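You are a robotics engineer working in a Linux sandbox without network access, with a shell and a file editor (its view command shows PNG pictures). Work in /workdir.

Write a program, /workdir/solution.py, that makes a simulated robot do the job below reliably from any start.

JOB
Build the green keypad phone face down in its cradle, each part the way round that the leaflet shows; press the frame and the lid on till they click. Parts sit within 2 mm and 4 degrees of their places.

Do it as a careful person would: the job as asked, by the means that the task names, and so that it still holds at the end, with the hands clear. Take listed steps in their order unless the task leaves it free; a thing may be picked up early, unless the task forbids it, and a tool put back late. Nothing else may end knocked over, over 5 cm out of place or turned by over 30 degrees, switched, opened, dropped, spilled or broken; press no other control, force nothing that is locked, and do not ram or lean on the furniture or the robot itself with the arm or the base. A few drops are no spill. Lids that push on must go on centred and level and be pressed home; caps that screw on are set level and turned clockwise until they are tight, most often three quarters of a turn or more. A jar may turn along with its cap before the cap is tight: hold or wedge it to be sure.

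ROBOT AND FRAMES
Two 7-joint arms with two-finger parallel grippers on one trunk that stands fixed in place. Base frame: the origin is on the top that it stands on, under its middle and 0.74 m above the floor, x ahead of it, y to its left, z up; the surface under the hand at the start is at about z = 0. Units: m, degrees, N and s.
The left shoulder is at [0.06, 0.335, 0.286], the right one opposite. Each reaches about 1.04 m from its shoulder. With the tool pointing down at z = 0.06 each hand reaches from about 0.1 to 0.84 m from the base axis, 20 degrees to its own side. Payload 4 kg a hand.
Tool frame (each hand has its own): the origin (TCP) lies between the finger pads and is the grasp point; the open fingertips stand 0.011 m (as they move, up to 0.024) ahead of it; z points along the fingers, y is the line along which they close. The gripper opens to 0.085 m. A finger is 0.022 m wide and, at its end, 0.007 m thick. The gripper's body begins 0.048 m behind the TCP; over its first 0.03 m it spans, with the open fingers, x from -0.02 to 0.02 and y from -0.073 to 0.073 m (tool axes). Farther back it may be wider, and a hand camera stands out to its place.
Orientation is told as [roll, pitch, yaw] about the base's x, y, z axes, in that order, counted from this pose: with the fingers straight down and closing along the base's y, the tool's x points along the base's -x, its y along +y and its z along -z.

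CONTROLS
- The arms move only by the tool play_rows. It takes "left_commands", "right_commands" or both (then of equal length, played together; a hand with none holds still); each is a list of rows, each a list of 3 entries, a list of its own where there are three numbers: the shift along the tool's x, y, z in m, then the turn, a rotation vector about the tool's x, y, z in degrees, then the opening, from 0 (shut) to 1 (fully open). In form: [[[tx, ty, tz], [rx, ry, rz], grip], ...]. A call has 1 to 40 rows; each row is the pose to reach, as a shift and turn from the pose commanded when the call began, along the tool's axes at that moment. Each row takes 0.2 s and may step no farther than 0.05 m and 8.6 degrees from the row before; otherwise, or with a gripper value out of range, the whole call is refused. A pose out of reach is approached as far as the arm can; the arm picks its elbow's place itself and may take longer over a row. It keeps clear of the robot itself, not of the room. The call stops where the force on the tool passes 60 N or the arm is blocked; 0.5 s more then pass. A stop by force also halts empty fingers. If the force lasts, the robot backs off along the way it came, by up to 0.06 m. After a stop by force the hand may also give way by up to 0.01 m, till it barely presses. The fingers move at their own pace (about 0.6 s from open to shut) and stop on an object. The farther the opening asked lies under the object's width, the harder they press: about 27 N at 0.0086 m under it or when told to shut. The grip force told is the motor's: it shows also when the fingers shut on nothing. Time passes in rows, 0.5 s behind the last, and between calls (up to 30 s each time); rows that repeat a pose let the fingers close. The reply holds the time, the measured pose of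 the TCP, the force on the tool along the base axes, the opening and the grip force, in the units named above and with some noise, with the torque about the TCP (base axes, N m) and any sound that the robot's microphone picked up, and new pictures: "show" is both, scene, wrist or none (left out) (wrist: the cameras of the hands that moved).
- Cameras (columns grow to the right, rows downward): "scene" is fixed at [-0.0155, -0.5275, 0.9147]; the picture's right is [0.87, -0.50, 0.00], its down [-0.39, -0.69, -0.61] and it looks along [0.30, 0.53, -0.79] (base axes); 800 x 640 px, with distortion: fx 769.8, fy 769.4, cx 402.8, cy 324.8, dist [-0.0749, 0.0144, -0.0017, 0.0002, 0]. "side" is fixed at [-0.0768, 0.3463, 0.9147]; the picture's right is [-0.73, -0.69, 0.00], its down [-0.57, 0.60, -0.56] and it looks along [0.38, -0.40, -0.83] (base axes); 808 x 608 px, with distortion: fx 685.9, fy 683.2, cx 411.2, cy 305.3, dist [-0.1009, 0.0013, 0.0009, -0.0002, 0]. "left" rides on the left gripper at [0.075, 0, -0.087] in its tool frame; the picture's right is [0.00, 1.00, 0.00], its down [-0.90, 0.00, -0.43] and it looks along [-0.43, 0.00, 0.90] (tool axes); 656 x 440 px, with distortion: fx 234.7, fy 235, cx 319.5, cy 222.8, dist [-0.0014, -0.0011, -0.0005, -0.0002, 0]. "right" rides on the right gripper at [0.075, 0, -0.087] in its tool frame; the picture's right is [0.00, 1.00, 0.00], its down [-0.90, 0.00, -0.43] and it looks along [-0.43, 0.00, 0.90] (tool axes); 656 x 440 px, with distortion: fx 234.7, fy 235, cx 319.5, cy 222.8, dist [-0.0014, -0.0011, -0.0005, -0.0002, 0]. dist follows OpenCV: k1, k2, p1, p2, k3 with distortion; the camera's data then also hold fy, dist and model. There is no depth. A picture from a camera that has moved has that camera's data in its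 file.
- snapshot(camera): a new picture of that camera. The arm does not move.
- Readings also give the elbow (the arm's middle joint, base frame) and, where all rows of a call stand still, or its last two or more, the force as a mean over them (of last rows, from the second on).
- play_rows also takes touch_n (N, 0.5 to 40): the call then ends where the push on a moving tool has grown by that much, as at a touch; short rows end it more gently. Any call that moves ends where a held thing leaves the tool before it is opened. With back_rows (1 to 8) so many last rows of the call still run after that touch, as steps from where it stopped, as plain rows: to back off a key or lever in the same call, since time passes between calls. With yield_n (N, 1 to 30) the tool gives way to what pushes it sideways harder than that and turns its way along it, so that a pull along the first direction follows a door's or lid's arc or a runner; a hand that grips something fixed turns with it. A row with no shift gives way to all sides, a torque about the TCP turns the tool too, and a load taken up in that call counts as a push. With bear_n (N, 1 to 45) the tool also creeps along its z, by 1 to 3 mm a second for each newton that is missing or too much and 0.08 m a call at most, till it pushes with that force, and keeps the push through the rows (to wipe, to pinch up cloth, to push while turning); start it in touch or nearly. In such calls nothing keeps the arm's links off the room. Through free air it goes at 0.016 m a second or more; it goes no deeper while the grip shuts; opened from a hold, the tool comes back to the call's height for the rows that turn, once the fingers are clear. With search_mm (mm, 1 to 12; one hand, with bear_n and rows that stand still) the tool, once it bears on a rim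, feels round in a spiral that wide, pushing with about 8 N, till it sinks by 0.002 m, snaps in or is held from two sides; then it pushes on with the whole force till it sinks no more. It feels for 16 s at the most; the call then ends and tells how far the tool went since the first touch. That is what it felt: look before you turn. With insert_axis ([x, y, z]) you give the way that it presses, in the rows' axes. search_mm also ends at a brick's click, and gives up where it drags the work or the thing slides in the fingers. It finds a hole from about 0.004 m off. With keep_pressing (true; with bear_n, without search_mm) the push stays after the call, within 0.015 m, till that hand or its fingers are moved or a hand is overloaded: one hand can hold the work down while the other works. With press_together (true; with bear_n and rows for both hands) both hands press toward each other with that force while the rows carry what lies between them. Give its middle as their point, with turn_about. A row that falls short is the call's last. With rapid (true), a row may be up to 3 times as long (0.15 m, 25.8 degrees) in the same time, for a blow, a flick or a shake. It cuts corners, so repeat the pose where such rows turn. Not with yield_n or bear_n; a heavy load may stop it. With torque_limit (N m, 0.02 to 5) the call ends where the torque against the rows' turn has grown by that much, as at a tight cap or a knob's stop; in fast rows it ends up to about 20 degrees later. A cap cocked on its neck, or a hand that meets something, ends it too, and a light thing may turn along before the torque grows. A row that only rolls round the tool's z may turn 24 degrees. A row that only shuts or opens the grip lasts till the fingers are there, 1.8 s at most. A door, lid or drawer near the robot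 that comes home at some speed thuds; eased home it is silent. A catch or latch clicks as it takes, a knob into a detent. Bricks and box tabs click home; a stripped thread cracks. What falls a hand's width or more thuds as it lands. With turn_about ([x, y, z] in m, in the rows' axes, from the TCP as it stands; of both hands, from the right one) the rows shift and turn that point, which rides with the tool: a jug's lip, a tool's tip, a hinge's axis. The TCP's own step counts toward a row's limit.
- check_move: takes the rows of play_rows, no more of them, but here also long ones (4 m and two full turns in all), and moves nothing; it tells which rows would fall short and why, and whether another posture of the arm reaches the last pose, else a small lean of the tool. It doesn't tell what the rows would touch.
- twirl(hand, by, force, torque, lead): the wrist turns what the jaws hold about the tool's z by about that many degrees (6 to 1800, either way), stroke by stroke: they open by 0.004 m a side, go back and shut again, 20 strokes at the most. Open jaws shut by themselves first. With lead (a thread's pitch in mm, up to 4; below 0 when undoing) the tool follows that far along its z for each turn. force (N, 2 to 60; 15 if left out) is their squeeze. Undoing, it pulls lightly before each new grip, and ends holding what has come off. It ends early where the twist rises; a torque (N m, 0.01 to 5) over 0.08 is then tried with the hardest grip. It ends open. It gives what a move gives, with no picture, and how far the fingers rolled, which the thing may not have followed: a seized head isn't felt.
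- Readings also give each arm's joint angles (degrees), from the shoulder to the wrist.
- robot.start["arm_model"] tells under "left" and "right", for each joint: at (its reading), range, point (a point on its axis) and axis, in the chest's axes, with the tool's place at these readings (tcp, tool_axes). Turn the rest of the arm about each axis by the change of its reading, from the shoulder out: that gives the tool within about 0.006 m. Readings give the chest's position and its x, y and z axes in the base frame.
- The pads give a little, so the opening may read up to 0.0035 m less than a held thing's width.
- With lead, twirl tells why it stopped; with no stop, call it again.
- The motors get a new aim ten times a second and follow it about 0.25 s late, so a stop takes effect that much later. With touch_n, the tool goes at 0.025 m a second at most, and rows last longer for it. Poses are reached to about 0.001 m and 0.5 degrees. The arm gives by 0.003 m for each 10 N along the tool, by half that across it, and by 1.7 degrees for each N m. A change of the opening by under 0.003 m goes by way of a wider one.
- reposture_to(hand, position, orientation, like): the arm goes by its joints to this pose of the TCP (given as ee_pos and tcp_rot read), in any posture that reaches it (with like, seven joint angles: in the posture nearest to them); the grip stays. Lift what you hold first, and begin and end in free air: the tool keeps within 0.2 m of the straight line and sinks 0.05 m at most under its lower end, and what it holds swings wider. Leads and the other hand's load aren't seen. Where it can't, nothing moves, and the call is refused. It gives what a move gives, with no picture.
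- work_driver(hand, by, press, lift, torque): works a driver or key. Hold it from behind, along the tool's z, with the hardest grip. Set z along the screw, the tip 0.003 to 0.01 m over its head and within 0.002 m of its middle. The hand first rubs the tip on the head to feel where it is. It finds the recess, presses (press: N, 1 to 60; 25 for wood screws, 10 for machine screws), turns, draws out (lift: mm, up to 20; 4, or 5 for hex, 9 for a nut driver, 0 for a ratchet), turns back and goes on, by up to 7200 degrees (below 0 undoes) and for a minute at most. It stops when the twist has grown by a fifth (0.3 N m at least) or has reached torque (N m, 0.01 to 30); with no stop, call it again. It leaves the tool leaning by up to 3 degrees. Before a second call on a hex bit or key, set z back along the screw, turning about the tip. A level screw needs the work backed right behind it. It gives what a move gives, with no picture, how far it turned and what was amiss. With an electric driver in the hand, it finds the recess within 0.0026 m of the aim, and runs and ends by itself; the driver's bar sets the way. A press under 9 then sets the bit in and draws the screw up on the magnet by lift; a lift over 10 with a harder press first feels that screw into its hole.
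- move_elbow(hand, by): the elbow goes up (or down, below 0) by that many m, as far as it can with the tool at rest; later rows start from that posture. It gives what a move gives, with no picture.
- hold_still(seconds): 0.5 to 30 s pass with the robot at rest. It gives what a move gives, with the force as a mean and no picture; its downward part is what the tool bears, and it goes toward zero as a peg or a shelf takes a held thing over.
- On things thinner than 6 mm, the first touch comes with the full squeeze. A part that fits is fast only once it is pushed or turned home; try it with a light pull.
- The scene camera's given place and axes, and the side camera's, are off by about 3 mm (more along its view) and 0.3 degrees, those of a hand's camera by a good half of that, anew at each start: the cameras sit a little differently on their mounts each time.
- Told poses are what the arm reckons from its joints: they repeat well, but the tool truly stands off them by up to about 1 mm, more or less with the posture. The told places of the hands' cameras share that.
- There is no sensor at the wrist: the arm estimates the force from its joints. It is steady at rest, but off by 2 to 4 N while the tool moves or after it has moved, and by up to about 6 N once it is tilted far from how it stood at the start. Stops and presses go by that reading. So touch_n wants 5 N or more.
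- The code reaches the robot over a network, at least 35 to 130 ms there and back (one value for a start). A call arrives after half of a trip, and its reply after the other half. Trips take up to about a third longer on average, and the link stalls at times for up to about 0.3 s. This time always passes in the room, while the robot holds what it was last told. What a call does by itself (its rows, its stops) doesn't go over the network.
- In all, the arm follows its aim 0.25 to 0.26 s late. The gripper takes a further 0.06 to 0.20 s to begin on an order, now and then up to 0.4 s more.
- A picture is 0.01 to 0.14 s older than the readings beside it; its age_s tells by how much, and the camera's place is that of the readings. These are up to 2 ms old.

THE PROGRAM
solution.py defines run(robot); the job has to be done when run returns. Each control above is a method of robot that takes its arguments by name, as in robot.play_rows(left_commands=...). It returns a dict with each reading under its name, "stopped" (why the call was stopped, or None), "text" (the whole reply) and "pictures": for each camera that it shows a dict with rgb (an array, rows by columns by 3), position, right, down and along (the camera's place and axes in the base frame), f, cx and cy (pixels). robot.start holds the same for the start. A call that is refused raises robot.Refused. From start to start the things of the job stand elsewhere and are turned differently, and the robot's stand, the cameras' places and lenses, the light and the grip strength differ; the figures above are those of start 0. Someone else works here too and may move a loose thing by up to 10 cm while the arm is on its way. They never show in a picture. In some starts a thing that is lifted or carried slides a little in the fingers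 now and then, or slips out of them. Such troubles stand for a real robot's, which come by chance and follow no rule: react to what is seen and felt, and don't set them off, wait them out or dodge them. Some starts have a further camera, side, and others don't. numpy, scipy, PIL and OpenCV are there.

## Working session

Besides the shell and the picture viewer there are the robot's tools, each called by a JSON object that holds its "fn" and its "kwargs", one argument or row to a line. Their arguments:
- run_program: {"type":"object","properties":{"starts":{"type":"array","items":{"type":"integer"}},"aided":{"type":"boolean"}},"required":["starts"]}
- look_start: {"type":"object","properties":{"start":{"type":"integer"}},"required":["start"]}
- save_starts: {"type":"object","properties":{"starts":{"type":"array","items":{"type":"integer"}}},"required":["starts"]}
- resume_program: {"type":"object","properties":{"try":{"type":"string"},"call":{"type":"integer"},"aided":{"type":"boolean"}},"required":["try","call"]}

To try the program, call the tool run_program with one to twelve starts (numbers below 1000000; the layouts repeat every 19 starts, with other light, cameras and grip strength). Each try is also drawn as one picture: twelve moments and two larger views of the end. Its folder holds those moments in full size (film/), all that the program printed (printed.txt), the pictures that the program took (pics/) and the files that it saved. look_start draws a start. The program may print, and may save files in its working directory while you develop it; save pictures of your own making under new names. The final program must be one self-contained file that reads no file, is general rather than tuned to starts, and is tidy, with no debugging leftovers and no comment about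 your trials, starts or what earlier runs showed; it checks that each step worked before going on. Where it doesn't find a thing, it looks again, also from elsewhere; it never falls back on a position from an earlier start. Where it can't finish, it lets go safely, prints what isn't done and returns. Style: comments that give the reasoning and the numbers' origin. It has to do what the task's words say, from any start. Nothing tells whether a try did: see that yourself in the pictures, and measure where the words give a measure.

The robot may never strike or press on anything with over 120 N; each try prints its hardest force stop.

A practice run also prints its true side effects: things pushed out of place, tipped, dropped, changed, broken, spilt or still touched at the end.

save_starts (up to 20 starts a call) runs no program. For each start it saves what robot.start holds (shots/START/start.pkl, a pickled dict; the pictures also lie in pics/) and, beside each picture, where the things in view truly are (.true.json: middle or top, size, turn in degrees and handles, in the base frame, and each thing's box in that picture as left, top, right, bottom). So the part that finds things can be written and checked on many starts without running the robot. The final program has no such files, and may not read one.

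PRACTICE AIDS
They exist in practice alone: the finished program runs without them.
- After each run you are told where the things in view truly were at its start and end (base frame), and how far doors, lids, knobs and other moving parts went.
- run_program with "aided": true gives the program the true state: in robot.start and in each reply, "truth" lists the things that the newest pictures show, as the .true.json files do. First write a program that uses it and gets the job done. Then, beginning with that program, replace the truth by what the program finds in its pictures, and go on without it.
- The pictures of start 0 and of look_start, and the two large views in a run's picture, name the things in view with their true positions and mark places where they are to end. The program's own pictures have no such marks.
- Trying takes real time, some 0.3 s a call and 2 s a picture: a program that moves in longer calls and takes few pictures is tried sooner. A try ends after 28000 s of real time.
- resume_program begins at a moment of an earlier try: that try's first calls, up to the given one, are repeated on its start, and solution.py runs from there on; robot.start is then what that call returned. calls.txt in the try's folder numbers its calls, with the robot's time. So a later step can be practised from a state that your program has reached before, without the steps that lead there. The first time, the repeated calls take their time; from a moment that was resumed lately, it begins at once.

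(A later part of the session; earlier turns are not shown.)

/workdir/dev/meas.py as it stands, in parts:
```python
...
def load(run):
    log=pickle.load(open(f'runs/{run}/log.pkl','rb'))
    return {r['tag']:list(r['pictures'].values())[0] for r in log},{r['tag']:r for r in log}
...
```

View /workdir/out/a.png

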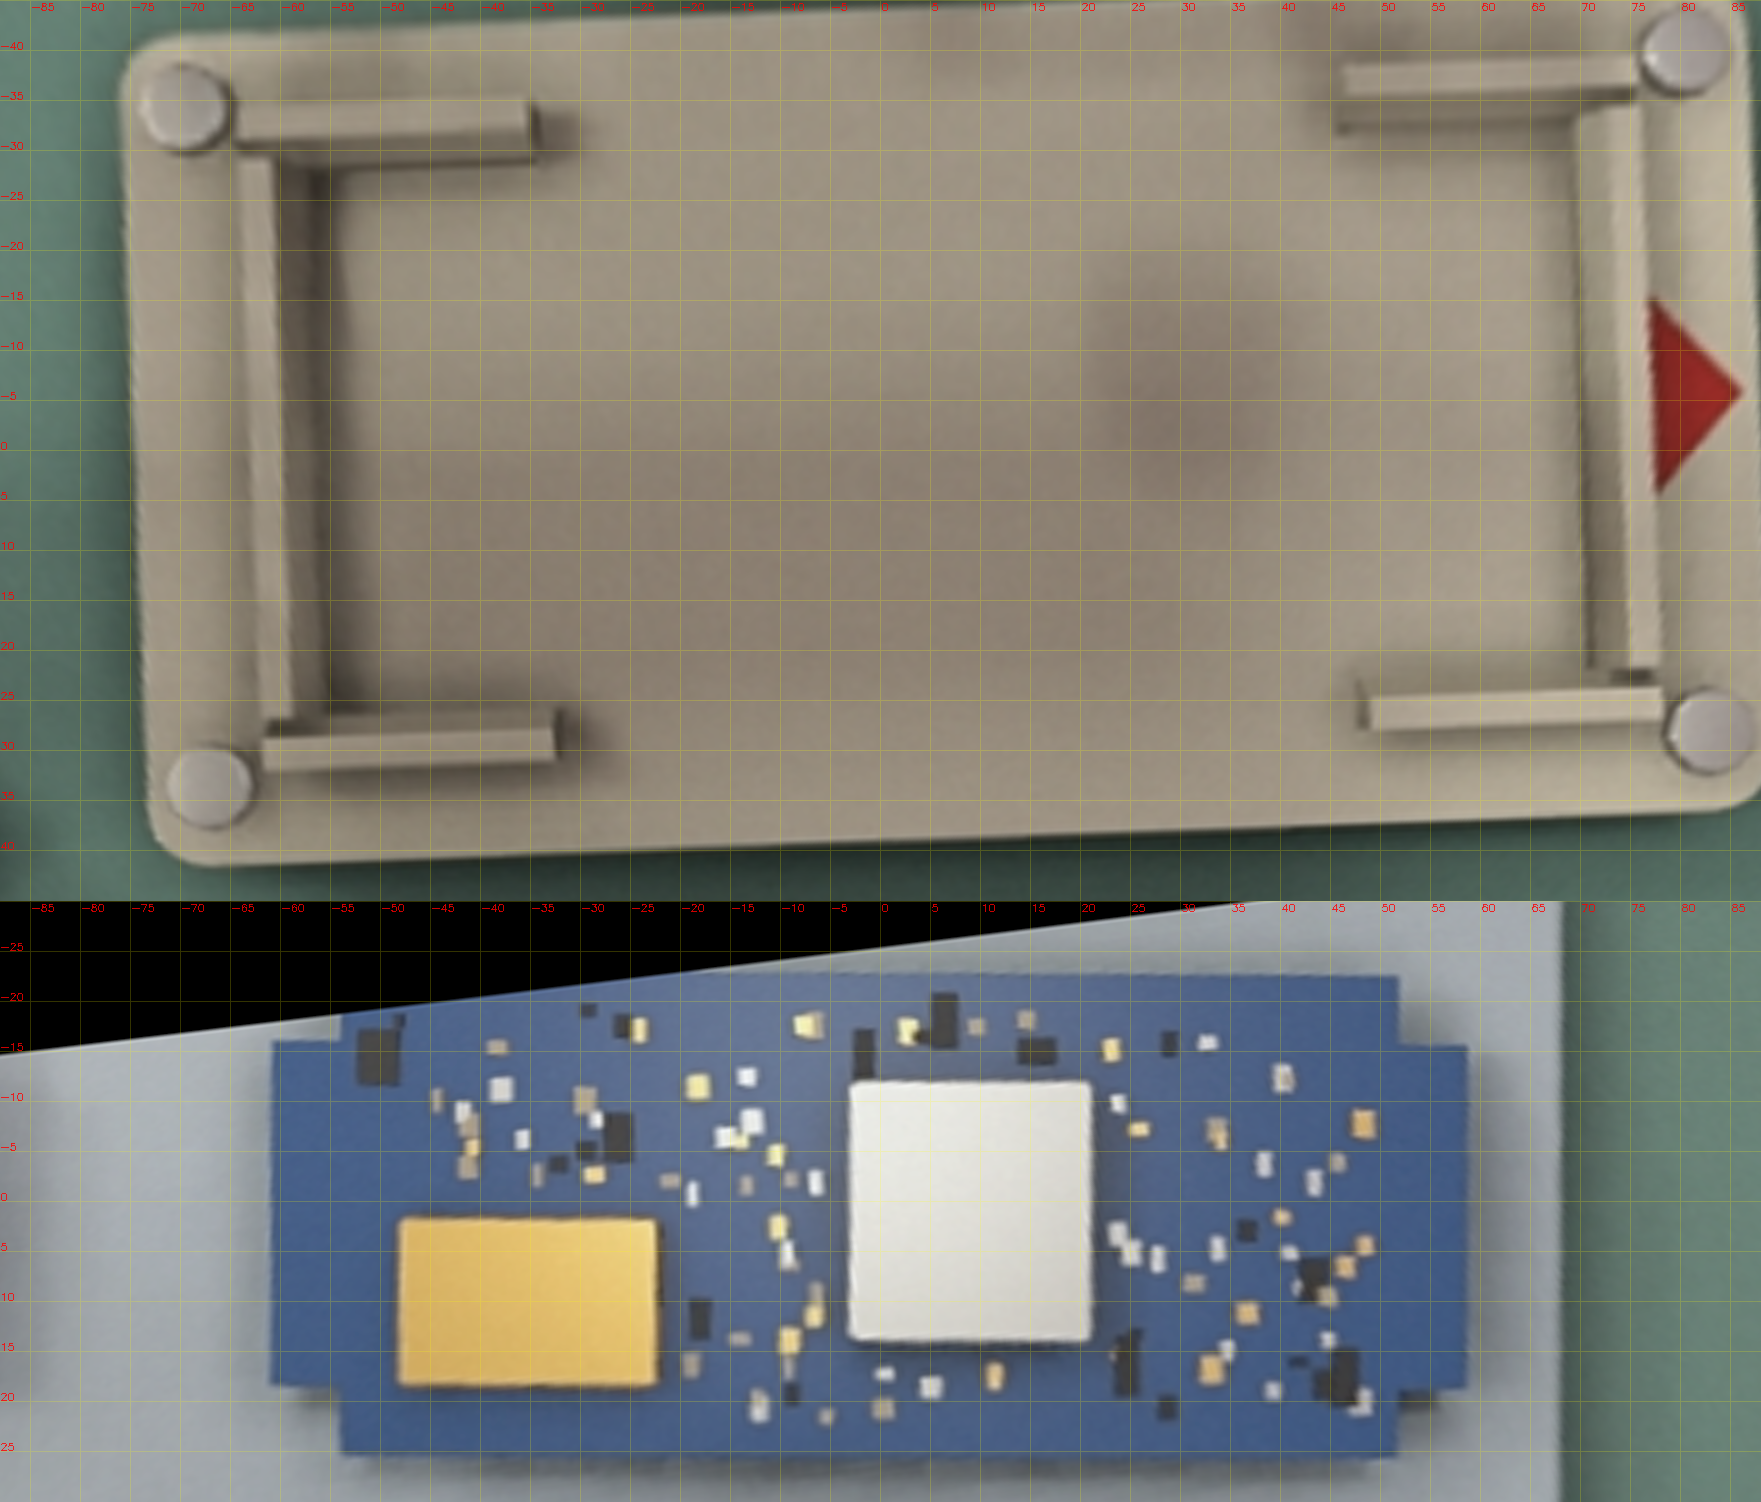

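View /workdir/out/b.png

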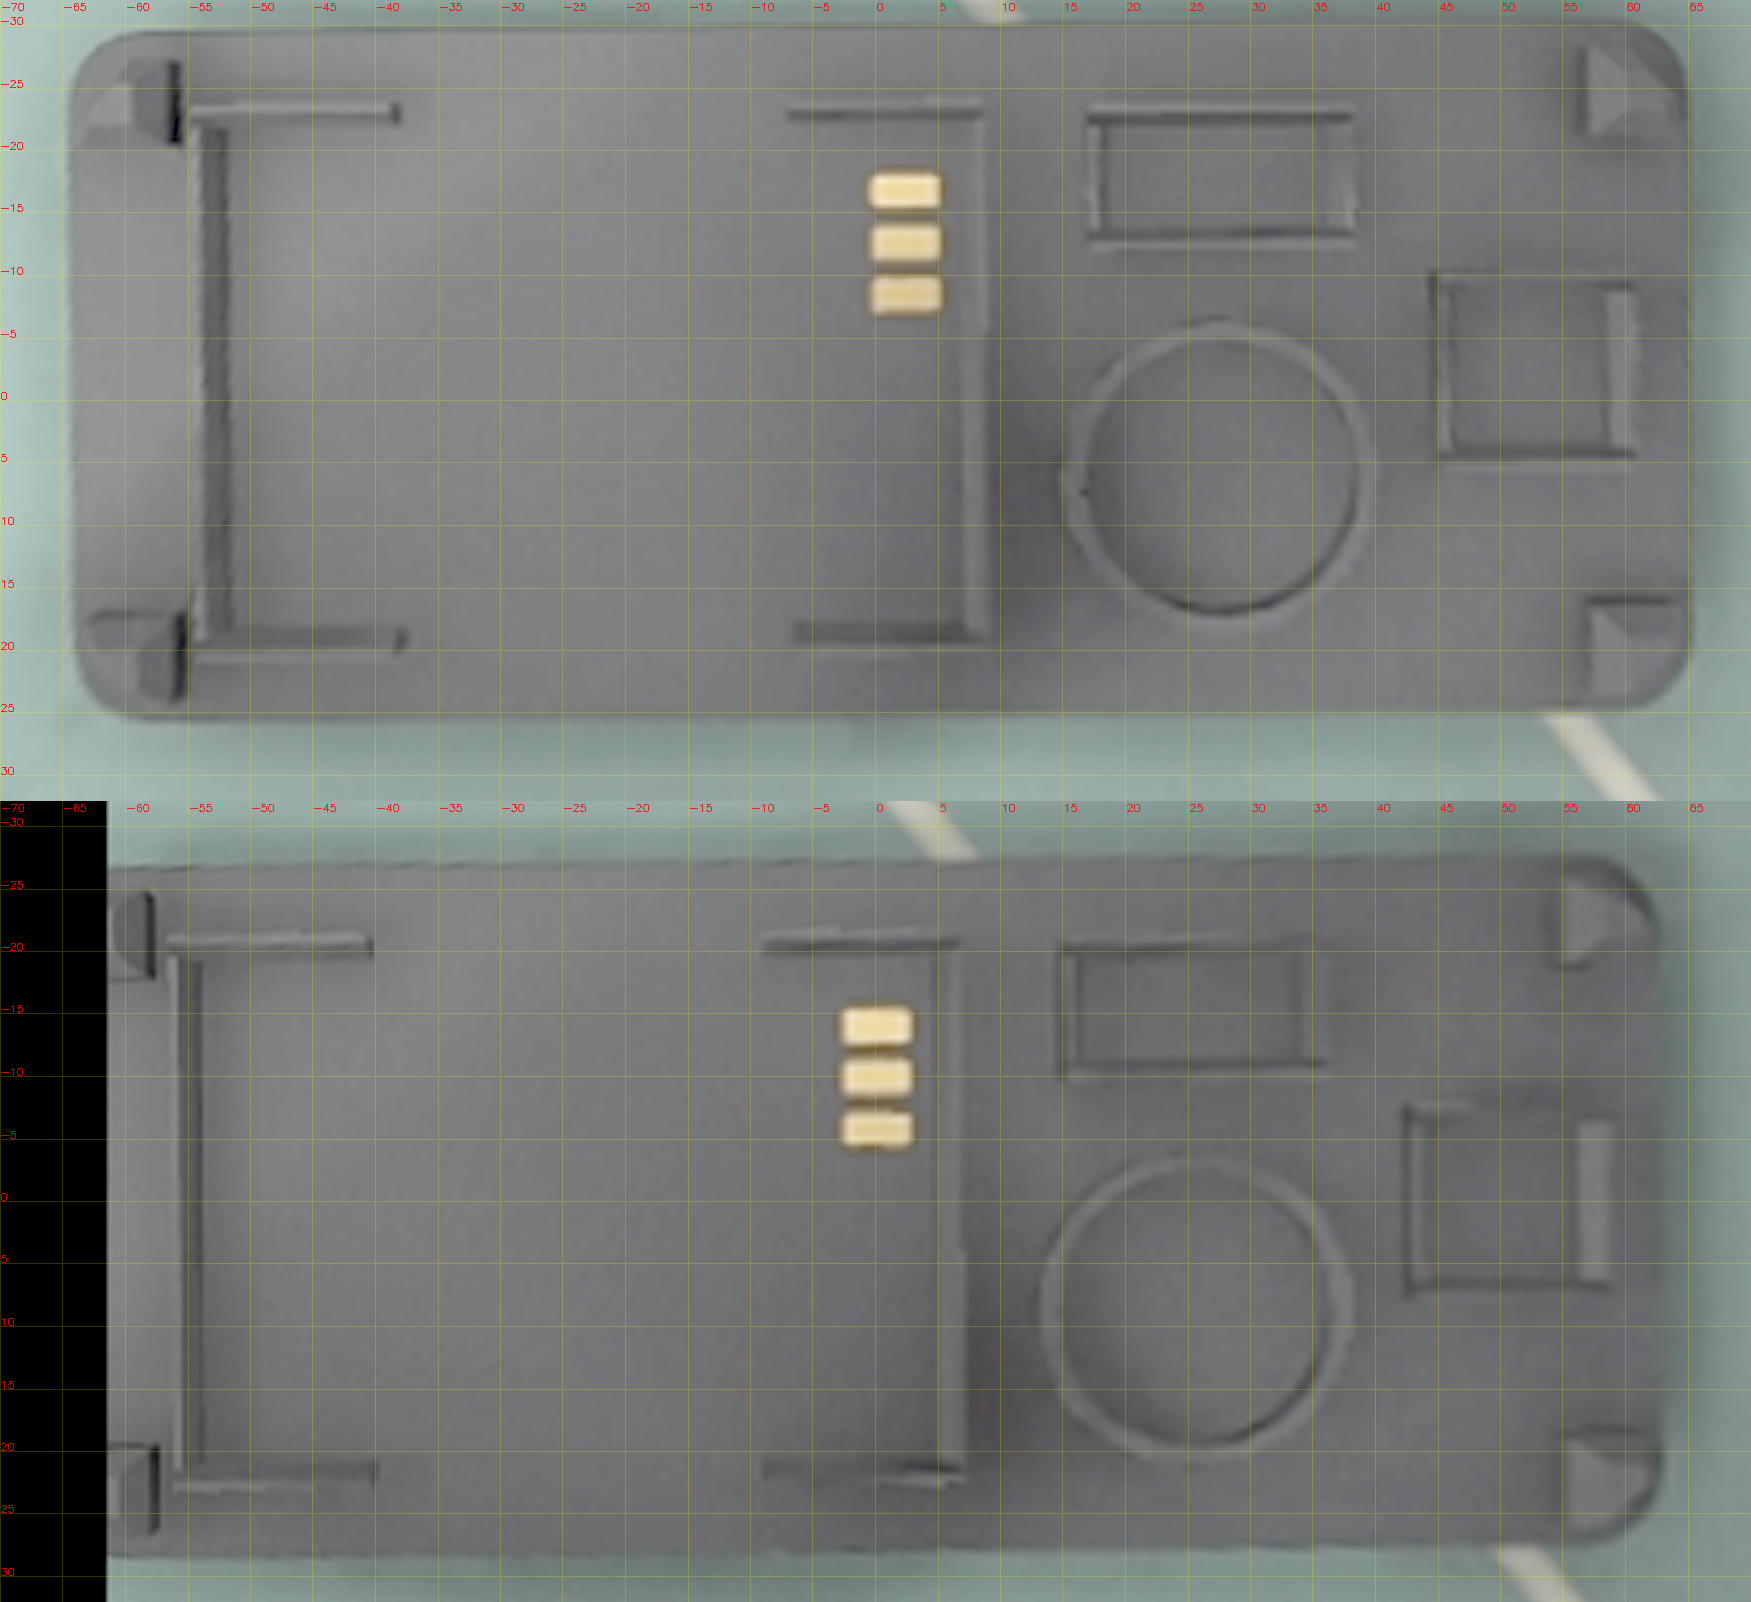

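```bash
cd /workdir; cat > dev/kin0.py <<'E'
import numpy as np, json, glob
from scipy.spatial.transform import Rotation as Rot
R0=np.diag([-1.,1.,-1.])
def rz(a): return Rot.from_euler('z',a,degrees=True).as_matrix()
def ry(a): return Rot.from_euler('y',a,degrees=True).as_matrix()
SH={'left':np.array([60,335,286.]),'right':np.array([60,-335,286.])}
HAND=np.array([[0,0,5,15],[0,35,-20,22],[0,-35,-20,22],[0,45,-60,28],[0,-45,-60,28],[0,0,-95,45],[0,0,-145,45],[0,0,-200,46],[0,0,-255,46],[0,0,-310,50],[78,0,-98,30],[55,25,-170,30],[55,-25,-170,30],[-50,0,-120,28]],float)
CAPS=[((60,332,0),(60,332,290),52),((60,-332,0),(60,-332,290),52),((0,0,0),(0,0,20),52),((-90,0,95),(50,0,95),35),((0,0,100),(-170,0,900),20)]
def posture(side,p,R,sw):
    S=SH[side]; W=p-310*R[:,2]; d=np.linalg.norm(W-S); n=(W-S)/d
    if not 243<d<733: return d,None,None,None
    a=(421**2-314**2+d*d)/(2*d); h=np.sqrt(421**2-a*a)
    up=np.array([0,0,1.])-n*n[2]; up/=np.linalg.norm(up); out=np.cross(up,n)*(1 if side=='left' else -1)
    E=S+a*n+h*(up*np.cos(np.radians(sw))+out*np.sin(np.radians(sw)))
    f=(W-E)/314; q6=np.degrees(np.arccos(np.clip(f@R[:,2],-1,1))); ax=-np.cross(f,R[:,2])
    tw=np.degrees(np.arctan2(np.cross(ax,R[:,1])@R[:,2],ax@R[:,1]))
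    pts=np.vstack([p+HAND[:,:3]@R.T,[E+(W-E)*t for t in (0,.25,.5,.75)]]); rad=np.r_[HAND[:,3],[48]*4]
    cl=1e9
    for A,B,r in CAPS:
        A=np.array(A,float);B=np.array(B,float); t=np.clip((pts-A)@(B-A)/((B-A)@(B-A)),0,1)
        cl=min(cl,(np.linalg.norm(pts-A-t[:,None]*(B-A),axis=1)-rad-r).min())
    return d,q6,tw,cl
def truth(s):
    T={}
    for f in glob.glob(f'shots/{s}/pics/*.true.json'):
        for t in json.load(open(f))['things']: T[t['name']]=t
    return T
if __name__=='__main__':
  for s in range(19):
    T=truth(s)
    for n in ['front shell','rubber keypad','small display','earpiece','logic board','round loudspeaker','square camera','vibration motor','slim battery','middle frame','battery lid']:
        t=T[n]; c=np.array(t['centre'])*1000; th=t['yaw']+90; res=[]
        for side in ('left','right'):
            best=None
            for tilt in (0,10,-10,20,-20,30,-30,40,-40):
              for flip in (180,0):
                R=rz(th)@ry(tilt)@rz(flip)@R0; p=c-R[:,2]*22
                d,q6,tw,cl=posture(side,p,R,10)
                if q6 is not None and 255<d<715 and q6<110 and abs(tw)<155 and cl>10:
                    best=(side,tilt,flip,int(d),int(q6),int(tw),int(cl)); break
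              if best: break
            res.append(best)
        nat=0 if n in ['front shell','rubber keypad','small display','logic board'] else 1
        if res[nat] is None or res[nat][1]!=0 or res[nat][6]<30: print(s,n,c[:2],th,res)
E
python3 dev/kin0.py
```

```text
0 rubber keypad [218. 224.] 7.0 [('left', 20, 180, 290, 28, -29, 108), ('right', 0, 180, 584, 52, 75, 77)]
0 earpiece [ 262. -206.] -3.0 [('left', 0, 180, 580, 52, -75, 119), ('right', 10, 180, 294, 23, 42, 138)]
0 vibration motor [ 259. -262.] -3.0 [('left', 0, 180, 632, 60, -75, 85), ('right', 10, 180, 272, 21, 37, 108)]
1 rubber keypad [189. 341.] 4.0 [('left', 30, 180, 295, 37, -16, 70), ('right', 10, 180, 707, 79, 71, 24)]
1 small display [196. 247.] 4.0 [('left', 20, 180, 265, 24, -28, 81), ('right', 0, 180, 600, 55, 80, 43)]
1 battery lid [ 115. -149.] 135.0 [('left', 0, 180, 489, 38, 127, 33), None]
2 rubber keypad [212. 291.] 21.0 [('left', 20, 180, 261, 24, -28, 78), ('right', 0, 180, 647, 62, 61, 40)]
2 small display [246. 203.] 21.0 [('left', 10, 180, 270, 17, -55, 120), ('right', 0, 180, 572, 51, 59, 110)]
2 earpiece [ 235. -170.] 19.0 [('left', 0, 180, 538, 46, -100, 113), ('right', 10, 180, 299, 24, 36, 136)]
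2 vibration motor [ 253. -223.] 19.0 [('left', 0, 180, 593, 54, -98, 92), ('right', 10, 180, 286, 24, 30, 117)]
2 battery lid [ 294. -302.] 254.0 [('left', 0, 180, 680, 69, 31, 113), ('right', -10, 0, 269, 23, -2, 122)]
3 rubber keypad [208. 276.] 10.0 [('left', 20, 180, 266, 25, -27, 79), ('right', 0, 180, 631, 60, 73, 38)]
3 small display [224. 184.] 10.0 [('left', 10, 180, 268, 17, -53, 118), ('right', 0, 180, 547, 47, 72, 107)]
3 vibration motor [ 222. -169.] -4.0 [('left', 0, 180, 533, 45, -79, 117), ('right', 10, 180, 279, 19, 51, 128)]
4 rubber keypad [139. 125.] 24.0 [('left', -20, 0, 260, 31, 0, 13), ('right', 0, 180, 470, 37, 70, 67)]
4 earpiece [ 200. -259.] 0.0 [('left', 0, 180, 613, 57, -84, 35), ('right', 20, 180, 268, 26, 26, 79)]
4 round loudspeaker [ 245. -259.] 0.0 [('left', 0, 180, 625, 59, -79, 73), ('right', 10, 180, 261, 20, 38, 96)]
4 square camera [ 245. -315.] 0.0 [('left', 0, 180, 678, 69, -78, 56), ('right', 20, 180, 302, 33, 19, 107)]
4 vibration motor [ 200. -315.] 0.0 [('left', 0, 180, 667, 67, -83, 11), ('right', 20, 180, 258, 26, 23, 62)]
4 slim battery [ 220. -197.] 0.0 [('left', 0, 180, 559, 49, -83, 94), ('right', 10, 180, 264, 18, 47, 111)]
4 battery lid [  54. -152.] 257.0 [('left', 0, 180, 489, 38, -1, 24), None]
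5 rubber keypad [182. 218.] 15.0 [('left', 30, 180, 292, 31, -22, 78), ('right', 0, 180, 569, 50, 71, 50)]
5 earpiece [ 223. -184.] -3.0 [('left', 0, 180, 547, 47, -79, 108), ('right', 10, 180, 271, 18, 49, 122)]
5 square camera [ 265. -242.] -3.0 [('left', 0, 180, 615, 57, -74, 100), ('right', 10, 180, 283, 22, 38, 122)]
5 vibration motor [ 220. -240.] -3.0 [('left', 0, 180, 600, 55, -79, 65), ('right', 20, 180, 290, 29, 27, 105)]
5 battery lid [ 192. -332.] -1.0 [('left', 10, 180, 695, 74, -74, 27), ('right', 30, 180, 298, 35, 17, 73)]
6 rubber keypad [197. 309.] -13.0 [('left', 20, 180, 256, 26, -22, 60), ('right', 10, 180, 662, 65, 86, 34)]
6 small display [176. 217.] -13.0 [('left', 20, 180, 271, 26, -27, 84), ('right', 0, 180, 567, 50, 100, 43)]
6 middle frame [ 207. -293.] 7.0 [('left', 0, 180, 647, 61, -90, 22), ('right', 20, 180, 267, 25, 24, 73)]
7 rubber keypad [276. 298.] -24.0 [('left', 10, 180, 281, 24, -18, 115), ('right', 0, 180, 671, 67, 100, 90)]
7 small display [238. 212.] -24.0 [('left', 10, 180, 279, 23, -30, 110), ('right', 0, 180, 578, 51, 104, 85)]
7 earpiece [ 192. -230.] 14.0 [('left', 0, 180, 583, 52, -99, 42), ('right', 20, 180, 279, 28, 25, 88)]
7 round loudspeaker [ 235. -219.] 14.0 [('left', 0, 180, 584, 52, -95, 81), ('right', 10, 180, 271, 21, 35, 105)]
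7 square camera [ 249. -274.] 14.0 [('left', 0, 180, 640, 61, -93, 67), ('right', 10, 180, 262, 21, 29, 93)]
7 vibration motor [ 206. -285.] 14.0 [('left', 0, 180, 640, 61, -97, 23), ('right', 20, 180, 271, 28, 21, 74)]
7 slim battery [ 196. -165.] 14.0 [('left', 0, 180, 522, 44, -100, 97), ('right', 10, 180, 272, 20, 45, 116)]
7 middle frame [168.  10.] 22.0 [('left', 0, 180, 346, 21, -120, 26), ('right', 0, 180, 365, 24, 74, 26)]
8 rubber keypad [271. 269.] 8.0 [('left', 10, 180, 280, 22, -38, 118), ('right', 0, 180, 642, 62, 69, 95)]
8 vibration motor [ 269. -213.] 21.0 [('left', 0, 180, 589, 53, -98, 111), ('right', 10, 180, 304, 26, 27, 136)]
8 middle frame [125.  76.] 78.0 [None, ('right', 0, 180, 419, 30, 21, 24)]
9 earpiece [ 212. -303.] 1.0 [('left', 0, 180, 658, 65, -83, 25), ('right', 20, 180, 271, 28, 23, 76)]
9 round loudspeaker [ 257. -302.] 1.0 [('left', 0, 180, 669, 67, -78, 69), ('right', 10, 180, 263, 21, 31, 94)]
9 square camera [ 258. -358.] 1.0 [('left', -10, 180, 710, 76, -84, 47), ('right', 10, 180, 263, 22, 24, 95)]
9 vibration motor [ 213. -359.] 1.0 [('left', 0, 180, 713, 79, -81, 26), ('right', 20, 180, 271, 29, 18, 76)]
9 slim battery [ 231. -240.] 1.0 [('left', 0, 180, 603, 55, -82, 71), ('right', 20, 180, 303, 31, 26, 115)]
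10 rubber keypad [207. 358.] -8.0 [('left', 20, 180, 263, 28, -18, 70), ('right', 0, 180, 711, 78, 88, 22)]
10 small display [193. 265.] -8.0 [('left', 20, 180, 263, 26, -25, 70), ('right', 0, 180, 617, 57, 92, 22)]
10 square camera [ 225. -171.] -9.0 [('left', 0, 180, 536, 46, -73, 116), ('right', 10, 180, 277, 18, 54, 126)]
10 vibration motor [ 181. -164.] -9.0 [('left', 0, 180, 517, 43, -79, 88), ('right', 20, 180, 282, 24, 35, 105)]
11 front shell [292. 315.] 20.0 [('left', 10, 180, 292, 24, -36, 130), ('right', 0, 180, 693, 73, 54, 108)]
11 rubber keypad [175. 273.] 20.0 [('left', 30, 180, 271, 30, -20, 50), ('right', 0, 180, 621, 58, 66, 21)]
11 small display [207. 184.] 20.0 [('left', 20, 180, 280, 23, -35, 104), ('right', 0, 180, 543, 46, 64, 88)]
11 battery lid [  89. -181.] 88.0 [('left', 10, 0, 461, 24, -13, 16), ('right', 20, 180, 271, 27, 21, 14)]
12 rubber keypad [145. 105.] 13.0 [('left', 10, 180, 265, 13, -73, 72), ('right', 0, 180, 452, 35, 81, 58)]
12 small display [165.  14.] 13.0 [('left', 0, 180, 343, 23, -110, 29), ('right', 0, 180, 369, 26, 82, 29)]
12 earpiece [ 166. -309.] -7.0 [('left', 20, 180, 694, 79, -63, 29), ('right', 30, 180, 271, 32, 19, 49)]
12 round loudspeaker [ 211. -314.] -7.0 [('left', 0, 180, 669, 67, -75, 24), ('right', 20, 180, 267, 27, 24, 73)]
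12 square camera [ 205. -370.] -7.0 [None, ('right', 20, 180, 265, 28, 20, 71)]
12 vibration motor [ 160. -365.] -7.0 [None, ('right', 30, 180, 270, 34, 17, 46)]
12 slim battery [ 193. -250.] -7.0 [('left', 0, 180, 603, 55, -78, 41), ('right', 20, 180, 259, 24, 29, 76)]
12 middle frame [ 123. -454.] 50.0 [None, ('right', -40, 0, 292, 34, 14, 47)]
13 rubber keypad [250. 270.] 2.0 [('left', 10, 180, 261, 20, -37, 96), ('right', 0, 180, 637, 61, 77, 73)]
13 vibration motor [ 233. -165.] -11.0 [('left', 0, 180, 532, 45, -70, 125), ('right', 10, 180, 285, 19, 54, 135)]
13 middle frame [ 292. -365.] 189.0 [None, ('right', -10, 0, 293, 24, 17, 130)]
14 front shell [293. 279.] 15.0 [('left', 10, 180, 297, 24, -38, 137), ('right', 0, 180, 659, 65, 59, 116)]
14 rubber keypad [172. 246.] 15.0 [('left', 30, 180, 276, 30, -20, 57), ('right', 0, 180, 595, 54, 72, 28)]
14 small display [197. 156.] 15.0 [('left', 10, 180, 259, 14, -63, 109), ('right', 0, 180, 513, 43, 71, 102)]
14 middle frame [ 183. -239.] 141.0 [('left', 0, 180, 589, 52, 132, 31), ('right', -40, 0, 292, 33, 12, 57)]
15 earpiece [ 246. -319.] -15.0 [('left', 0, 180, 682, 70, -63, 60), ('right', 20, 180, 299, 31, 23, 107)]
15 round loudspeaker [ 290. -331.] -15.0 [('left', 0, 180, 707, 77, -59, 102), ('right', 10, 180, 291, 24, 32, 126)]
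15 square camera [ 275. -385.] -15.0 [('left', -20, 180, 699, 67, -76, 13), ('right', 10, 180, 284, 24, 25, 116)]
15 vibration motor [ 232. -373.] -15.0 [('left', -10, 180, 705, 72, -71, 22), ('right', 20, 180, 292, 32, 19, 98)]
15 slim battery [ 281. -264.] -15.0 [('left', 0, 180, 641, 62, -61, 110), ('right', 10, 180, 288, 22, 41, 130)]
15 middle frame [ 168. -447.] 148.0 [None, ('right', -20, 0, 269, 27, 20, 79)]
16 rubber keypad [235. 269.] -13.0 [('left', 20, 180, 303, 32, -20, 107), ('right', 0, 180, 631, 60, 93, 56)]
16 small display [213. 178.] -13.0 [('left', 10, 180, 275, 20, -42, 116), ('right', 0, 180, 539, 46, 97, 96)]
16 earpiece [ 200. -183.] -10.0 [('left', 0, 180, 540, 46, -75, 88), ('right', 20, 180, 287, 25, 33, 108)]
16 round loudspeaker [ 244. -191.] -10.0 [('left', 0, 180, 560, 49, -70, 120), ('right', 10, 180, 281, 20, 50, 132)]
16 square camera [ 235. -246.] -10.0 [('left', 0, 180, 610, 56, -70, 77), ('right', 20, 180, 298, 29, 28, 115)]
16 vibration motor [ 191. -238.] -10.0 [('left', 0, 180, 591, 53, -75, 51), ('right', 20, 180, 258, 23, 30, 76)]
17 front shell [303. 298.] -7.0 [('left', 10, 180, 309, 27, -22, 140), ('right', 0, 180, 681, 70, 80, 115)]
17 rubber keypad [179. 313.] -7.0 [('left', 30, 180, 287, 35, -17, 62), ('right', 10, 180, 667, 67, 82, 15)]
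17 small display [168. 220.] -7.0 [('left', 20, 180, 259, 23, -29, 75), ('right', 0, 180, 568, 50, 95, 40)]
17 vibration motor [ 150. -111.] -12.0 [('left', 0, 180, 459, 36, -81, 65), ('right', 10, 180, 264, 13, 71, 78)]
17 battery lid [ 278. -295.] 187.0 [('left', 0, 180, 668, 66, 96, 61), ('right', -10, 180, 282, 21, -150, 83)]
18 rubber keypad [154. 207.] -25.0 [('left', 20, 180, 267, 26, -26, 77), ('right', 0, 180, 553, 48, 115, 34)]
18 small display [115. 121.] -25.0 [('left', 10, 180, 267, 17, -52, 31), ('right', 0, 180, 463, 37, 122, 29)]
18 earpiece [ 215. -212.] -8.0 [('left', 0, 180, 572, 50, -75, 85), ('right', 20, 180, 291, 27, 31, 110)]
18 round loudspeaker [ 260. -218.] -8.0 [('left', 0, 180, 591, 53, -70, 113), ('right', 10, 180, 285, 21, 44, 131)]
18 square camera [ 252. -274.] -8.0 [('left', 0, 180, 641, 62, -70, 76), ('right', 10, 180, 261, 19, 40, 98)]
18 vibration motor [ 208. -268.] -8.0 [('left', 0, 180, 624, 58, -75, 41), ('right', 20, 180, 269, 26, 27, 82)]
18 middle frame [  91. -125.] -84.0 [('left', 0, 180, 463, 35, -17, 35), None]
```

```bash
cd /workdir; mkdir -p src; cat > src/10_head.py <<'E'
import itertools

import cv2
import numpy as np
from scipy.spatial.transform import Rotation


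# ------------------------------------------------------------------ poses

def shift(x=0.0, y=0.0, z=0.0):
    pose = np.eye(4)
    pose[:3, 3] = x, y, z
    return pose


def turn(x=0.0, y=0.0, z=0.0):
    """The pose that turns by this rotation vector."""
    pose = np.eye(4)
    pose[:3, :3] = Rotation.from_rotvec([x, y, z], degrees=True).as_matrix()
    return pose


def rotvec(pose):
    return Rotation.from_matrix(pose[:3, :3]).as_rotvec(degrees=True)


def apply(pose, points):
    return np.asarray(points, float) @ pose[:3, :3].T + pose[:3, 3]


def between(a, b):
    """Pose b as seen from pose a."""
    return np.linalg.inv(a) @ b


def heading(pose):
    """Direction of a pose's x axis in the table plane (its y axis is read: that stays level when a tool leans)."""
    return np.degrees(np.arctan2(-pose[0, 1], pose[1, 1]))


def wrap(angle, period=360.0):
    return (angle + period / 2) % period - period / 2


def norm(vector):
    return float(np.linalg.norm(vector))


class Trouble(Exception):
    """A step did not work out; the text says what was seen or felt."""

E
cat > src/40_arm.py <<'E'

# ------------------------------------------------------------------ the arms

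DOWN = turn(y=180)               # the tool with its fingers straight down
FULL_OPENING = 85.0
PAD_HALF_WIDTH = 11.0
UPPER_ARM, FOREARM, WRIST_TO_TCP = 421.0, 314.0, 310.0   # distances between the joints of arm_model
SHOULDER = {"left": np.array([60.0, 335.0, 286.0]), "right": np.array([60.0, -335.0, 286.0])}
OUTWARD = {"left": 1.0, "right": -1.0}

# Balls (x, y, z, radius; tool frame) that cover fingers, knuckles, body, wrist and cameras.
HAND_BALLS = np.array([
    [0, 30, 5, 16], [0, -30, 5, 16], [0, 38, -22, 22], [0, -38, -22, 22], [0, 45, -60, 28], [0, -45, -60, 28],
    [0, 0, -95, 45], [0, 0, -145, 45], [0, 0, -200, 46], [0, 0, -255, 46], [0, 0, -310, 50],
    [78, 0, -98, 30], [55, 25, -170, 30], [55, -25, -170, 30], [-50, 0, -120, 28]], float)
# Capsules (end, end, radius) round the two arm bases and the trunk's foot, plate and pole.
ROBOT_BODY = [((60, 332, 0), (60, 332, 290), 52), ((60, -332, 0), (60, -332, 290), 52), ((0, 0, 0), (0, 0, 20), 52),
              ((-90, 0, 95), (50, 0, 95), 35), ((0, 0, 100), (-170, 0, 900), 20)]


def tip_reach(opening):
    """How far the fingertips stand ahead of the TCP: they swing on 57 mm links (fitted to touches on a plate)."""
    return 24.4 - 57.15 + np.sqrt(57.15 ** 2 - (opening / 2 - 5.5) ** 2)


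def posture(side, pose, swivel):
    """Span from shoulder to wrist, bend and twist of the wrist, and balls that cover hand and forearm.

    swivel is how far the elbow leans outward from its highest place."""
    wrist = apply(pose, [0, 0, -WRIST_TO_TCP])
    span = norm(wrist - SHOULDER[side])
    along = (wrist - SHOULDER[side]) / span
    foot = np.clip((UPPER_ARM ** 2 - FOREARM ** 2 + span ** 2) / (2 * span), 0, UPPER_ARM - 1)
    up = np.array([0, 0, 1.0]) - along * along[2]
    up /= norm(up)
    lean = np.radians(swivel)
    off_line = up * np.cos(lean) + np.cross(up, along) * OUTWARD[side] * np.sin(lean)
    elbow = SHOULDER[side] + foot * along + np.sqrt(UPPER_ARM ** 2 - foot ** 2) * off_line
    forearm = (wrist - elbow) / norm(wrist - elbow)
    tool_y, tool_z = pose[:3, 1], pose[:3, 2]
    hinge = np.cross(tool_z, forearm)
    bend = np.degrees(np.arctan2(norm(hinge), forearm @ tool_z))
    twist = np.degrees(np.arctan2(np.cross(hinge, tool_y) @ tool_z, hinge @ tool_y))
    centres = np.vstack([apply(pose, HAND_BALLS[:, :3]), np.linspace(elbow, wrist, 5)])
    return span, bend, twist, centres, np.r_[HAND_BALLS[:, 3], [48.0] * 5]


class Room:
    """What the arms must keep off: the robot's own body and the leaflet."""

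    def __init__(self):
        # The leaflet's foot is the line x = a + b y. Until it is seen it is taken to stand close.
        self.leaflet_foot = (450.0, 0.0)

    def clearance(self, centres, radii):
        gaps = []
        for start, end, radius in ROBOT_BODY:
            start, axis = np.array(start, float), np.subtract(end, start)
            share = np.clip((centres - start) @ axis / (axis @ axis), 0, 1)
            gaps.append(np.linalg.norm(centres - start - share[:, None] * axis, axis=1) - radius)
        # The leaflet's face leans back by 36 degrees.
        a, b = self.leaflet_foot
        gaps.append((a + b * centres[:, 1] - centres[:, 0]) * 0.81 + centres[:, 2] * 0.59)
        return float((np.array(gaps) - radii).min())

    def margin(self, side, pose, swivels=(10, 30)):
        """The least spare (mm or degrees) to any limit of the arm or to an obstacle; below 0 the pose is barred."""
        best = -np.inf
        for swivel in swivels:
            span, bend, twist, centres, radii = posture(side, pose, swivel)
            # The elbow's range of 2 to 145 degrees allows spans of 243 to 735 mm.
            best = max(best, min(span - 250, 724 - span, 2 * (110 - bend), 2 * (bend - 6), 2 * (165 - abs(twist)),
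                                 self.clearance(centres, radii) - 5))
        return best


def straight(start, goal, step, turn_step=8.0, extra_turns=0):
    """Poses from start to goal: a straight line, the heading turning evenly (by extra full turns if asked)."""
    swing = wrap(heading(goal) - heading(start))
    rest = rotvec(between(turn(z=swing) @ start, goal))
    swing += 360 * extra_turns
    way = goal[:3, 3] - start[:3, 3]
    count = int(np.ceil(max(1, norm(way) / step, (abs(swing) + norm(rest)) / turn_step)))
    poses = []
    for share in np.arange(1, count + 1) / count:
        pose = turn(z=swing * share) @ start @ turn(*(rest * share))
        pose[:3, 3] = start[:3, 3] + way * share
        poses.append(pose)
    return poses


class Arm:
    def __init__(self, robot, side, room):
        self.robot, self.side, self.room = robot, side, room
        self.mount = np.eye(4)       # the camera's true place on the hand, seen from its told one
        self.calibrated = False
        self.opening = FULL_OPENING  # as asked
        self.read(robot.start)
        self.aim = self.pose.copy()  # the commanded pose, from which rows count

    def read(self, reply):
        roll, pitch, yaw = reply[self.side + "_tcp_rot"]
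        place = shift(*np.multiply(reply[self.side + "_ee_pos"], 1000))
        self.pose = place @ turn(z=yaw) @ turn(y=pitch) @ turn(x=roll) @ DOWN
        self.width = reply[self.side + "_gripper_width"] * 1000
        self.squeeze = reply[self.side + "_finger_force"]
        self.force = np.array(reply[self.side + "_force"])
        self.twist = reply[self.side + "_joint angles"][6] * OUTWARD[self.side]
        self.elbow = np.multiply(reply[self.side + "_elbow"], 1000)
        self.reply = reply

    def play(self, poses, **options):
        """Go through the poses; returns why the arm stopped early, or None."""
        # 18 rows keep a call's turn under 180 degrees, where a rotation vector would flip.
        for first in range(0, len(poses), 18):
            part = poses[first:first + 18]
            steps = [between(self.aim, pose) for pose in part]
            grip = float(np.clip(self.opening / FULL_OPENING, 0, 1))
            rows = [[(step[:3, 3] / 1000).tolist(), rotvec(step).tolist(), grip] for step in steps]
            self.read(self.robot.play_rows(**{self.side + "_commands": rows}, show="none", **options))
            miss = between(part[-1], self.pose)
            stopped = self.reply["stopped"]
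            if not stopped and (norm(miss[:3, 3]) > 4 or norm(rotvec(miss)) > 2.5):
                stopped = "the hand did not reach its pose"
            self.aim = self.pose.copy() if stopped else part[-1]
            if stopped:
                return stopped
        return None

    def move(self, goal, step=30.0, **options):
        return self.play(straight(self.aim, goal, step), **options)

    def set_opening(self, opening):
        self.opening = opening
        return self.play([self.aim] * 3)

    def route(self, goal, height):
        """The clearest of a few ways to the goal that cross at this height (of the TCP) or above it."""
        def raised(pose, z):
            return shift(z=max(0.0, z - pose[2, 3])) @ pose

        def at(pose, x, y):
            return shift(x - pose[0, 3], y - pose[1, 3]) @ pose

        best, best_margin = None, -np.inf
        hub = 310.0, 40.0 * OUTWARD[self.side]   # open space in front of the trunk, where the hand can turn
        ends = min(self.room.margin(self.side, self.aim), self.room.margin(self.side, goal), 10)
        for level, by_hub in itertools.product((height, max(height, 190.0)), (False, True)):
            first, last = raised(self.aim, level), raised(goal, level)
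            stops = [first, at(first, *hub), at(last, *hub), last] if by_hub else [first, last]
            stops = [self.aim] + stops + [goal]
            ways = []
            for extra in (0, 1, -1):
                legs = [straight(a, b, 35.0, extra_turns=extra * (index == len(stops) // 2 - 1))
                        for index, (a, b) in enumerate(zip(stops, stops[1:]))]
                poses = [pose for leg in legs for pose in leg]
                twists = np.unwrap([self.twist] + [posture(self.side, pose, 20)[2] for pose in poses], period=360)
                ways.append((abs(twists[-1]), poses))
            # The last joint cannot pass +-175 degrees, so only one sense of turning ends inside its range.
            poses = min(ways, key=lambda way: way[0])[1]
            margin = min(self.room.margin(self.side, pose) for pose in poses)
            if margin > best_margin:
                best, best_margin = poses, margin
            if margin >= ends - 3:
                break
        return best

    def travel(self, goal, height):
        stopped = self.play(self.route(goal, height))
        if stopped:
            raise Trouble(f"{self.side} arm stopped on its way: {stopped}")

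    def picture(self):
        return self.robot.snapshot(camera=self.side)["pictures"][self.side]
E
cat > dev/collect.py <<'E'

import pickle, time
NAMES=['front shell','earpiece','small display','rubber keypad','logic board','middle frame','vibration motor','square camera','round loudspeaker','slim battery','battery lid']
def run(robot):
    room=Room(); arms={s:Arm(robot,s,room) for s in ('left','right')}
    T={}; log=[]
    def upd(r):
        for t in r.get('truth',[]): T[t['name']]=t
    upd(robot.start)
    def shot(a,tag):
        r=robot.snapshot(camera=a.side); upd(r)
        log.append(dict(tag=tag,side=a.side,pic=r['pictures'][a.side],pose=a.pose.copy(),w=a.width,truth=dict(T)))
        print(tag,a.side,a.pose[:3,3].round(0),a.reply[a.side+'_tcp_rot'],a.reply[a.side+'_joint angles'],'model twist',[round(posture(a.side,a.pose,s)[2]) for s in (0,10,30)],a.reply['t'])
    def park(a):
        o=OUTWARD[a.side]; a.travel(shift(250,600*o,230)@turn(z=180+50*o)@DOWN,200)
    def go(a,P,h):
        try: a.travel(P,h); return True
        except Trouble as e: print('TROUBLE',e,a.reply[a.side+'_joint angles'],P[:3,3],a.pose[:3,3]); return False
    L,R=arms['left'],arms['right']
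    for y in (-170,-420): go(R,shift(330,y,200)@turn(z=-90)@DOWN,200); shot(R,f'survey{y}')
    park(R)
    for y in (290,60): go(L,shift(330,y,200)@turn(z=90)@DOWN,200); shot(L,f'survey{y}')
    lf=T['keypad phone leaflet']; b=-np.tan(np.radians(lf['yaw']+90)); room.leaflet_foot=(lf['centre'][0]*1000-97-b*lf['centre'][1]*1000,b)
    cr=(np.array(T['front parts board']['centre'])+T['rear parts board']['centre'])*500+[25,0,0]
    plans={'left':[],'right':[]}
    for n in NAMES:
        t=T[n]; P=shift(*(np.array(t['centre'])*1000))@turn(z=t['yaw']+90); c=[]
        for side in arms:
            for tilt in (0,10,-10,20,-20,30,-30,40,-40):
                for flip in (180,0):
                    G=P@turn(y=tilt)@turn(z=flip)@DOWN@shift(z=-22); K=G@shift(z=-35)
                    m=min(room.margin(side,G),room.margin(side,K))
                    under=G[2,0]<-0.1
                    if m>0: c.append((abs(tilt)*2+15*under-min(m,30)*0.5,side,tilt,flip,m,G,K))
        if not c: print('NO PLAN',n); continue
        b=min(c,key=lambda x:x[0]); print('plan',n,b[1:5]); plans[b[1]].append((n,b[5],b[6]))
    for side in ('left','right'):
        a=arms[side]; o=OUTWARD[side]
        for i,yaw in enumerate((90*o,180,225*o)):
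            go(a,shift(cr[0],cr[1],75)@turn(z=yaw)@DOWN,75); shot(a,f'cradle{i}')
        a.set_opening(25); shot(a,'cradle3'); a.set_opening(85)
        for n,G,K in plans[side]:
            if go(a,K,80):
                shot(a,n)
                d=between(a.aim,G); r=robot.check_move(**{side+'_commands':[[(d[:3,3]/1000).tolist(),rotvec(d).tolist(),0.8]]})
                if 'would' in r['text']: print('CHECK',r['text'])
        park(a)
    pickle.dump(log,open('log.pkl','wb'))
E
cat src/10_head.py src/40_arm.py dev/collect.py > solution.py
```

```text
(no output)
```

{"fn": "run_program", "kwargs": {
  "starts": [12],
  "aided": true
}}

```text
start 12: the program ran to its end; ended at 105 s after 68 calls; force stops 0; side effects: none; picture: runs/006_start12/film.png
truly, at the start (base frame, m): front shell middle [0.267, 0.133, 0.019], turned -77.0 degrees; rubber keypad middle [0.145, 0.105, 0.017], turned -77.0 degrees; small display middle [0.165, 0.014, 0.017], turned -77.0 degrees; earpiece middle [0.166, -0.309, 0.017], turned -97.0 degrees; logic board middle [0.287, 0.041, 0.017], turned -77.0 degrees; round loudspeaker middle [0.211, -0.314, 0.018], turned -97.0 degrees; square camera middle [0.205, -0.37, 0.018], turned -97.0 degrees; vibration motor middle [0.16, -0.365, 0.018], turned -97.0 degrees; slim battery middle [0.193, -0.25, 0.018], turned -97.0 degrees; middle frame middle [0.123, -0.454, 0.01], turned -40.0 degrees; battery lid middle [0.284, -0.457, 0.009], turned -154.0 degrees; front parts board middle [0.233, 0.077, 0.008], turned -77.0 degrees; keypad phone leaflet middle [0.55, -0.222, 0.133], turned -99.0 degrees; rear parts board middle [0.266, -0.316, 0.008], turned -97.0 degrees
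truly, at the end (base frame, m): front shell middle [0.267, 0.133, 0.019], turned -77.0 degrees; rubber keypad middle [0.145, 0.105, 0.017], turned -77.0 degrees; small display middle [0.165, 0.014, 0.017], turned -77.0 degrees; earpiece middle [0.166, -0.309, 0.017], turned -97.0 degrees; logic board middle [0.287, 0.041, 0.017], turned -77.0 degrees; round loudspeaker middle [0.211, -0.314, 0.018], turned -97.0 degrees; square camera middle [0.205, -0.37, 0.018], turned -97.0 degrees; vibration motor middle [0.16, -0.365, 0.018], turned -97.0 degrees; slim battery middle [0.193, -0.25, 0.018], turned -97.0 degrees; middle frame middle [0.123, -0.454, 0.01], turned -40.0 degrees; battery lid middle [0.284, -0.457, 0.009], turned -154.0 degrees; camera rest middle [0.3, 0.64, 0.008], turned -90.0 degrees; orange phone cover middle [0.35, 0.5, 0.031], turned -90.0 degrees; pink phone body middle [0.24, -0.815, 0.019], turned -90.0 degrees; phone parts board middle [0.24, -0.815, 0.008], turned -90.0 degrees; white phone screen middle [0.34, -0.815, 0.016], turned -90.0 degrees
19.8] model twist [25, 14, -5] 24.9
cradle1 left [ 274. -119.   75.] [0.0, 0.0, 180.0] [75.4, 41.2, 17.6, 94.5, -15.9, 46.8, -50.9] model twist [-65, -76, -95] 28.3
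cradle2 left [ 274. -120.   75.] [-0.2, -0.1, -134.7] [82.2, 43.0, 29.1, 94.5, -26.0, 49.6, -87.7] model twist [-110, -121, -140] 30.5
cradle3 left [ 275. -120.   75.] [-0.3, -0.1, -134.8] [82.2, 43.0, 29.1, 94.5, -26.0, 49.6, -87.6] model twist [-110, -121, -140] 32.4
front shell left [267. 134.  76.] [-0.1, -0.2, -167.0] [58.1, 23.0, 19.1, 134.6, -17.9, 24.9, -37.0] model twist [-57, -80, -111] 36.7
earpiece left [ 176. -311.   73.] [-0.3, -9.9, 173.1] [79.1, 62.4, 11.1, 47.0, -19.4, 76.2, -61.1] model twist [-66, -70, -79] 40.5
small display left [165.  14.  74.] [0.0, -0.2, -167.2] [85.9, 27.1, 19.4, 126.5, -18.5, 29.0, -65.0] model twist [-84, -104, -133] 43.6
logic board left [287.  42.  74.] [-0.1, -0.2, -167.2] [66.2, 30.0, 20.0, 120.2, -18.7, 32.9, -45.5] model twist [-65, -82, -109] 45.5
round loudspeaker left [ 211. -314.   75.] [-0.2, 0.0, 173.0] [82.3, 61.0, 15.6, 49.5, -14.3, 71.2, -62.9] model twist [-70, -75, -84] 48.8
slim battery left [ 193. -250.   75.] [0.0, 0.0, 173.0] [85.2, 51.6, 16.5, 71.0, -14.9, 59.5, -60.1] model twist [-70, -78, -91] 50.3
cradle0 right [ 274. -119.   75.] [-0.1, 0.1, -89.9] [48.0, 23.8, 4.9, 131.7, -5.2, 24.6, 51.3] model twist [-45, -23, 8] 63.0
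cradle1 right [ 274. -119.   76.] [-0.3, 0.0, -179.9] [67.9, 25.5, 30.9, 132.7, -28.8, 27.8, -13.5] model twist [44, 67, 98] 66.5
cradle2 right [ 275. -120.   76.] [-0.1, -0.2, 135.0] [77.3, 28.5, 44.4, 132.8, -39.3, 32.1, -46.9] model twist [89, 112, 142] 68.7
cradle3 right [ 275. -119.   76.] [-0.1, -0.2, 135.1] [77.3, 28.5, 44.3, 132.8, -39.3, 32.1, -46.8] model twist [89, 112, 142] 70.5
rubber keypad right [145. 105.  74.] [-0.1, 0.0, -167.0] [99.0, 38.0, 30.2, 106.2, -27.1, 43.0, -40.9] model twist [66, 80, 102] 74.7
TROUBLE right arm stopped on its way: the hand did not reach its pose [43.4, -3.1, 0.9, 145.1, -25.1, 9.0, 31.3] [ 104.68055312 -475.83226663   59.36344802] [284.6 -94.5 190.8]
vibration motor right [ 187. -368.   68.] [-0.3, 30.0, -7.4] [-49.9, 47.1, -55.3, 134.9, 38.2, 55.9, 134.0] model twist [179, -166, -141] 89.5
square camera right [ 224. -372.   72.] [-0.1, 20.5, -7.1] [-51.9, 41.2, -57.3, 135.6, 40.2, 50.4, 134.4] model twist [179, -165, -139] 91.0
battery lid right [ 283. -457.   66.] [0.3, 0.0, 116.1] [-159.1, -55.8, -91.3, 138.2, -66.2, 64.2, 47.5] model twist [36, 66, 98] 101.2
```

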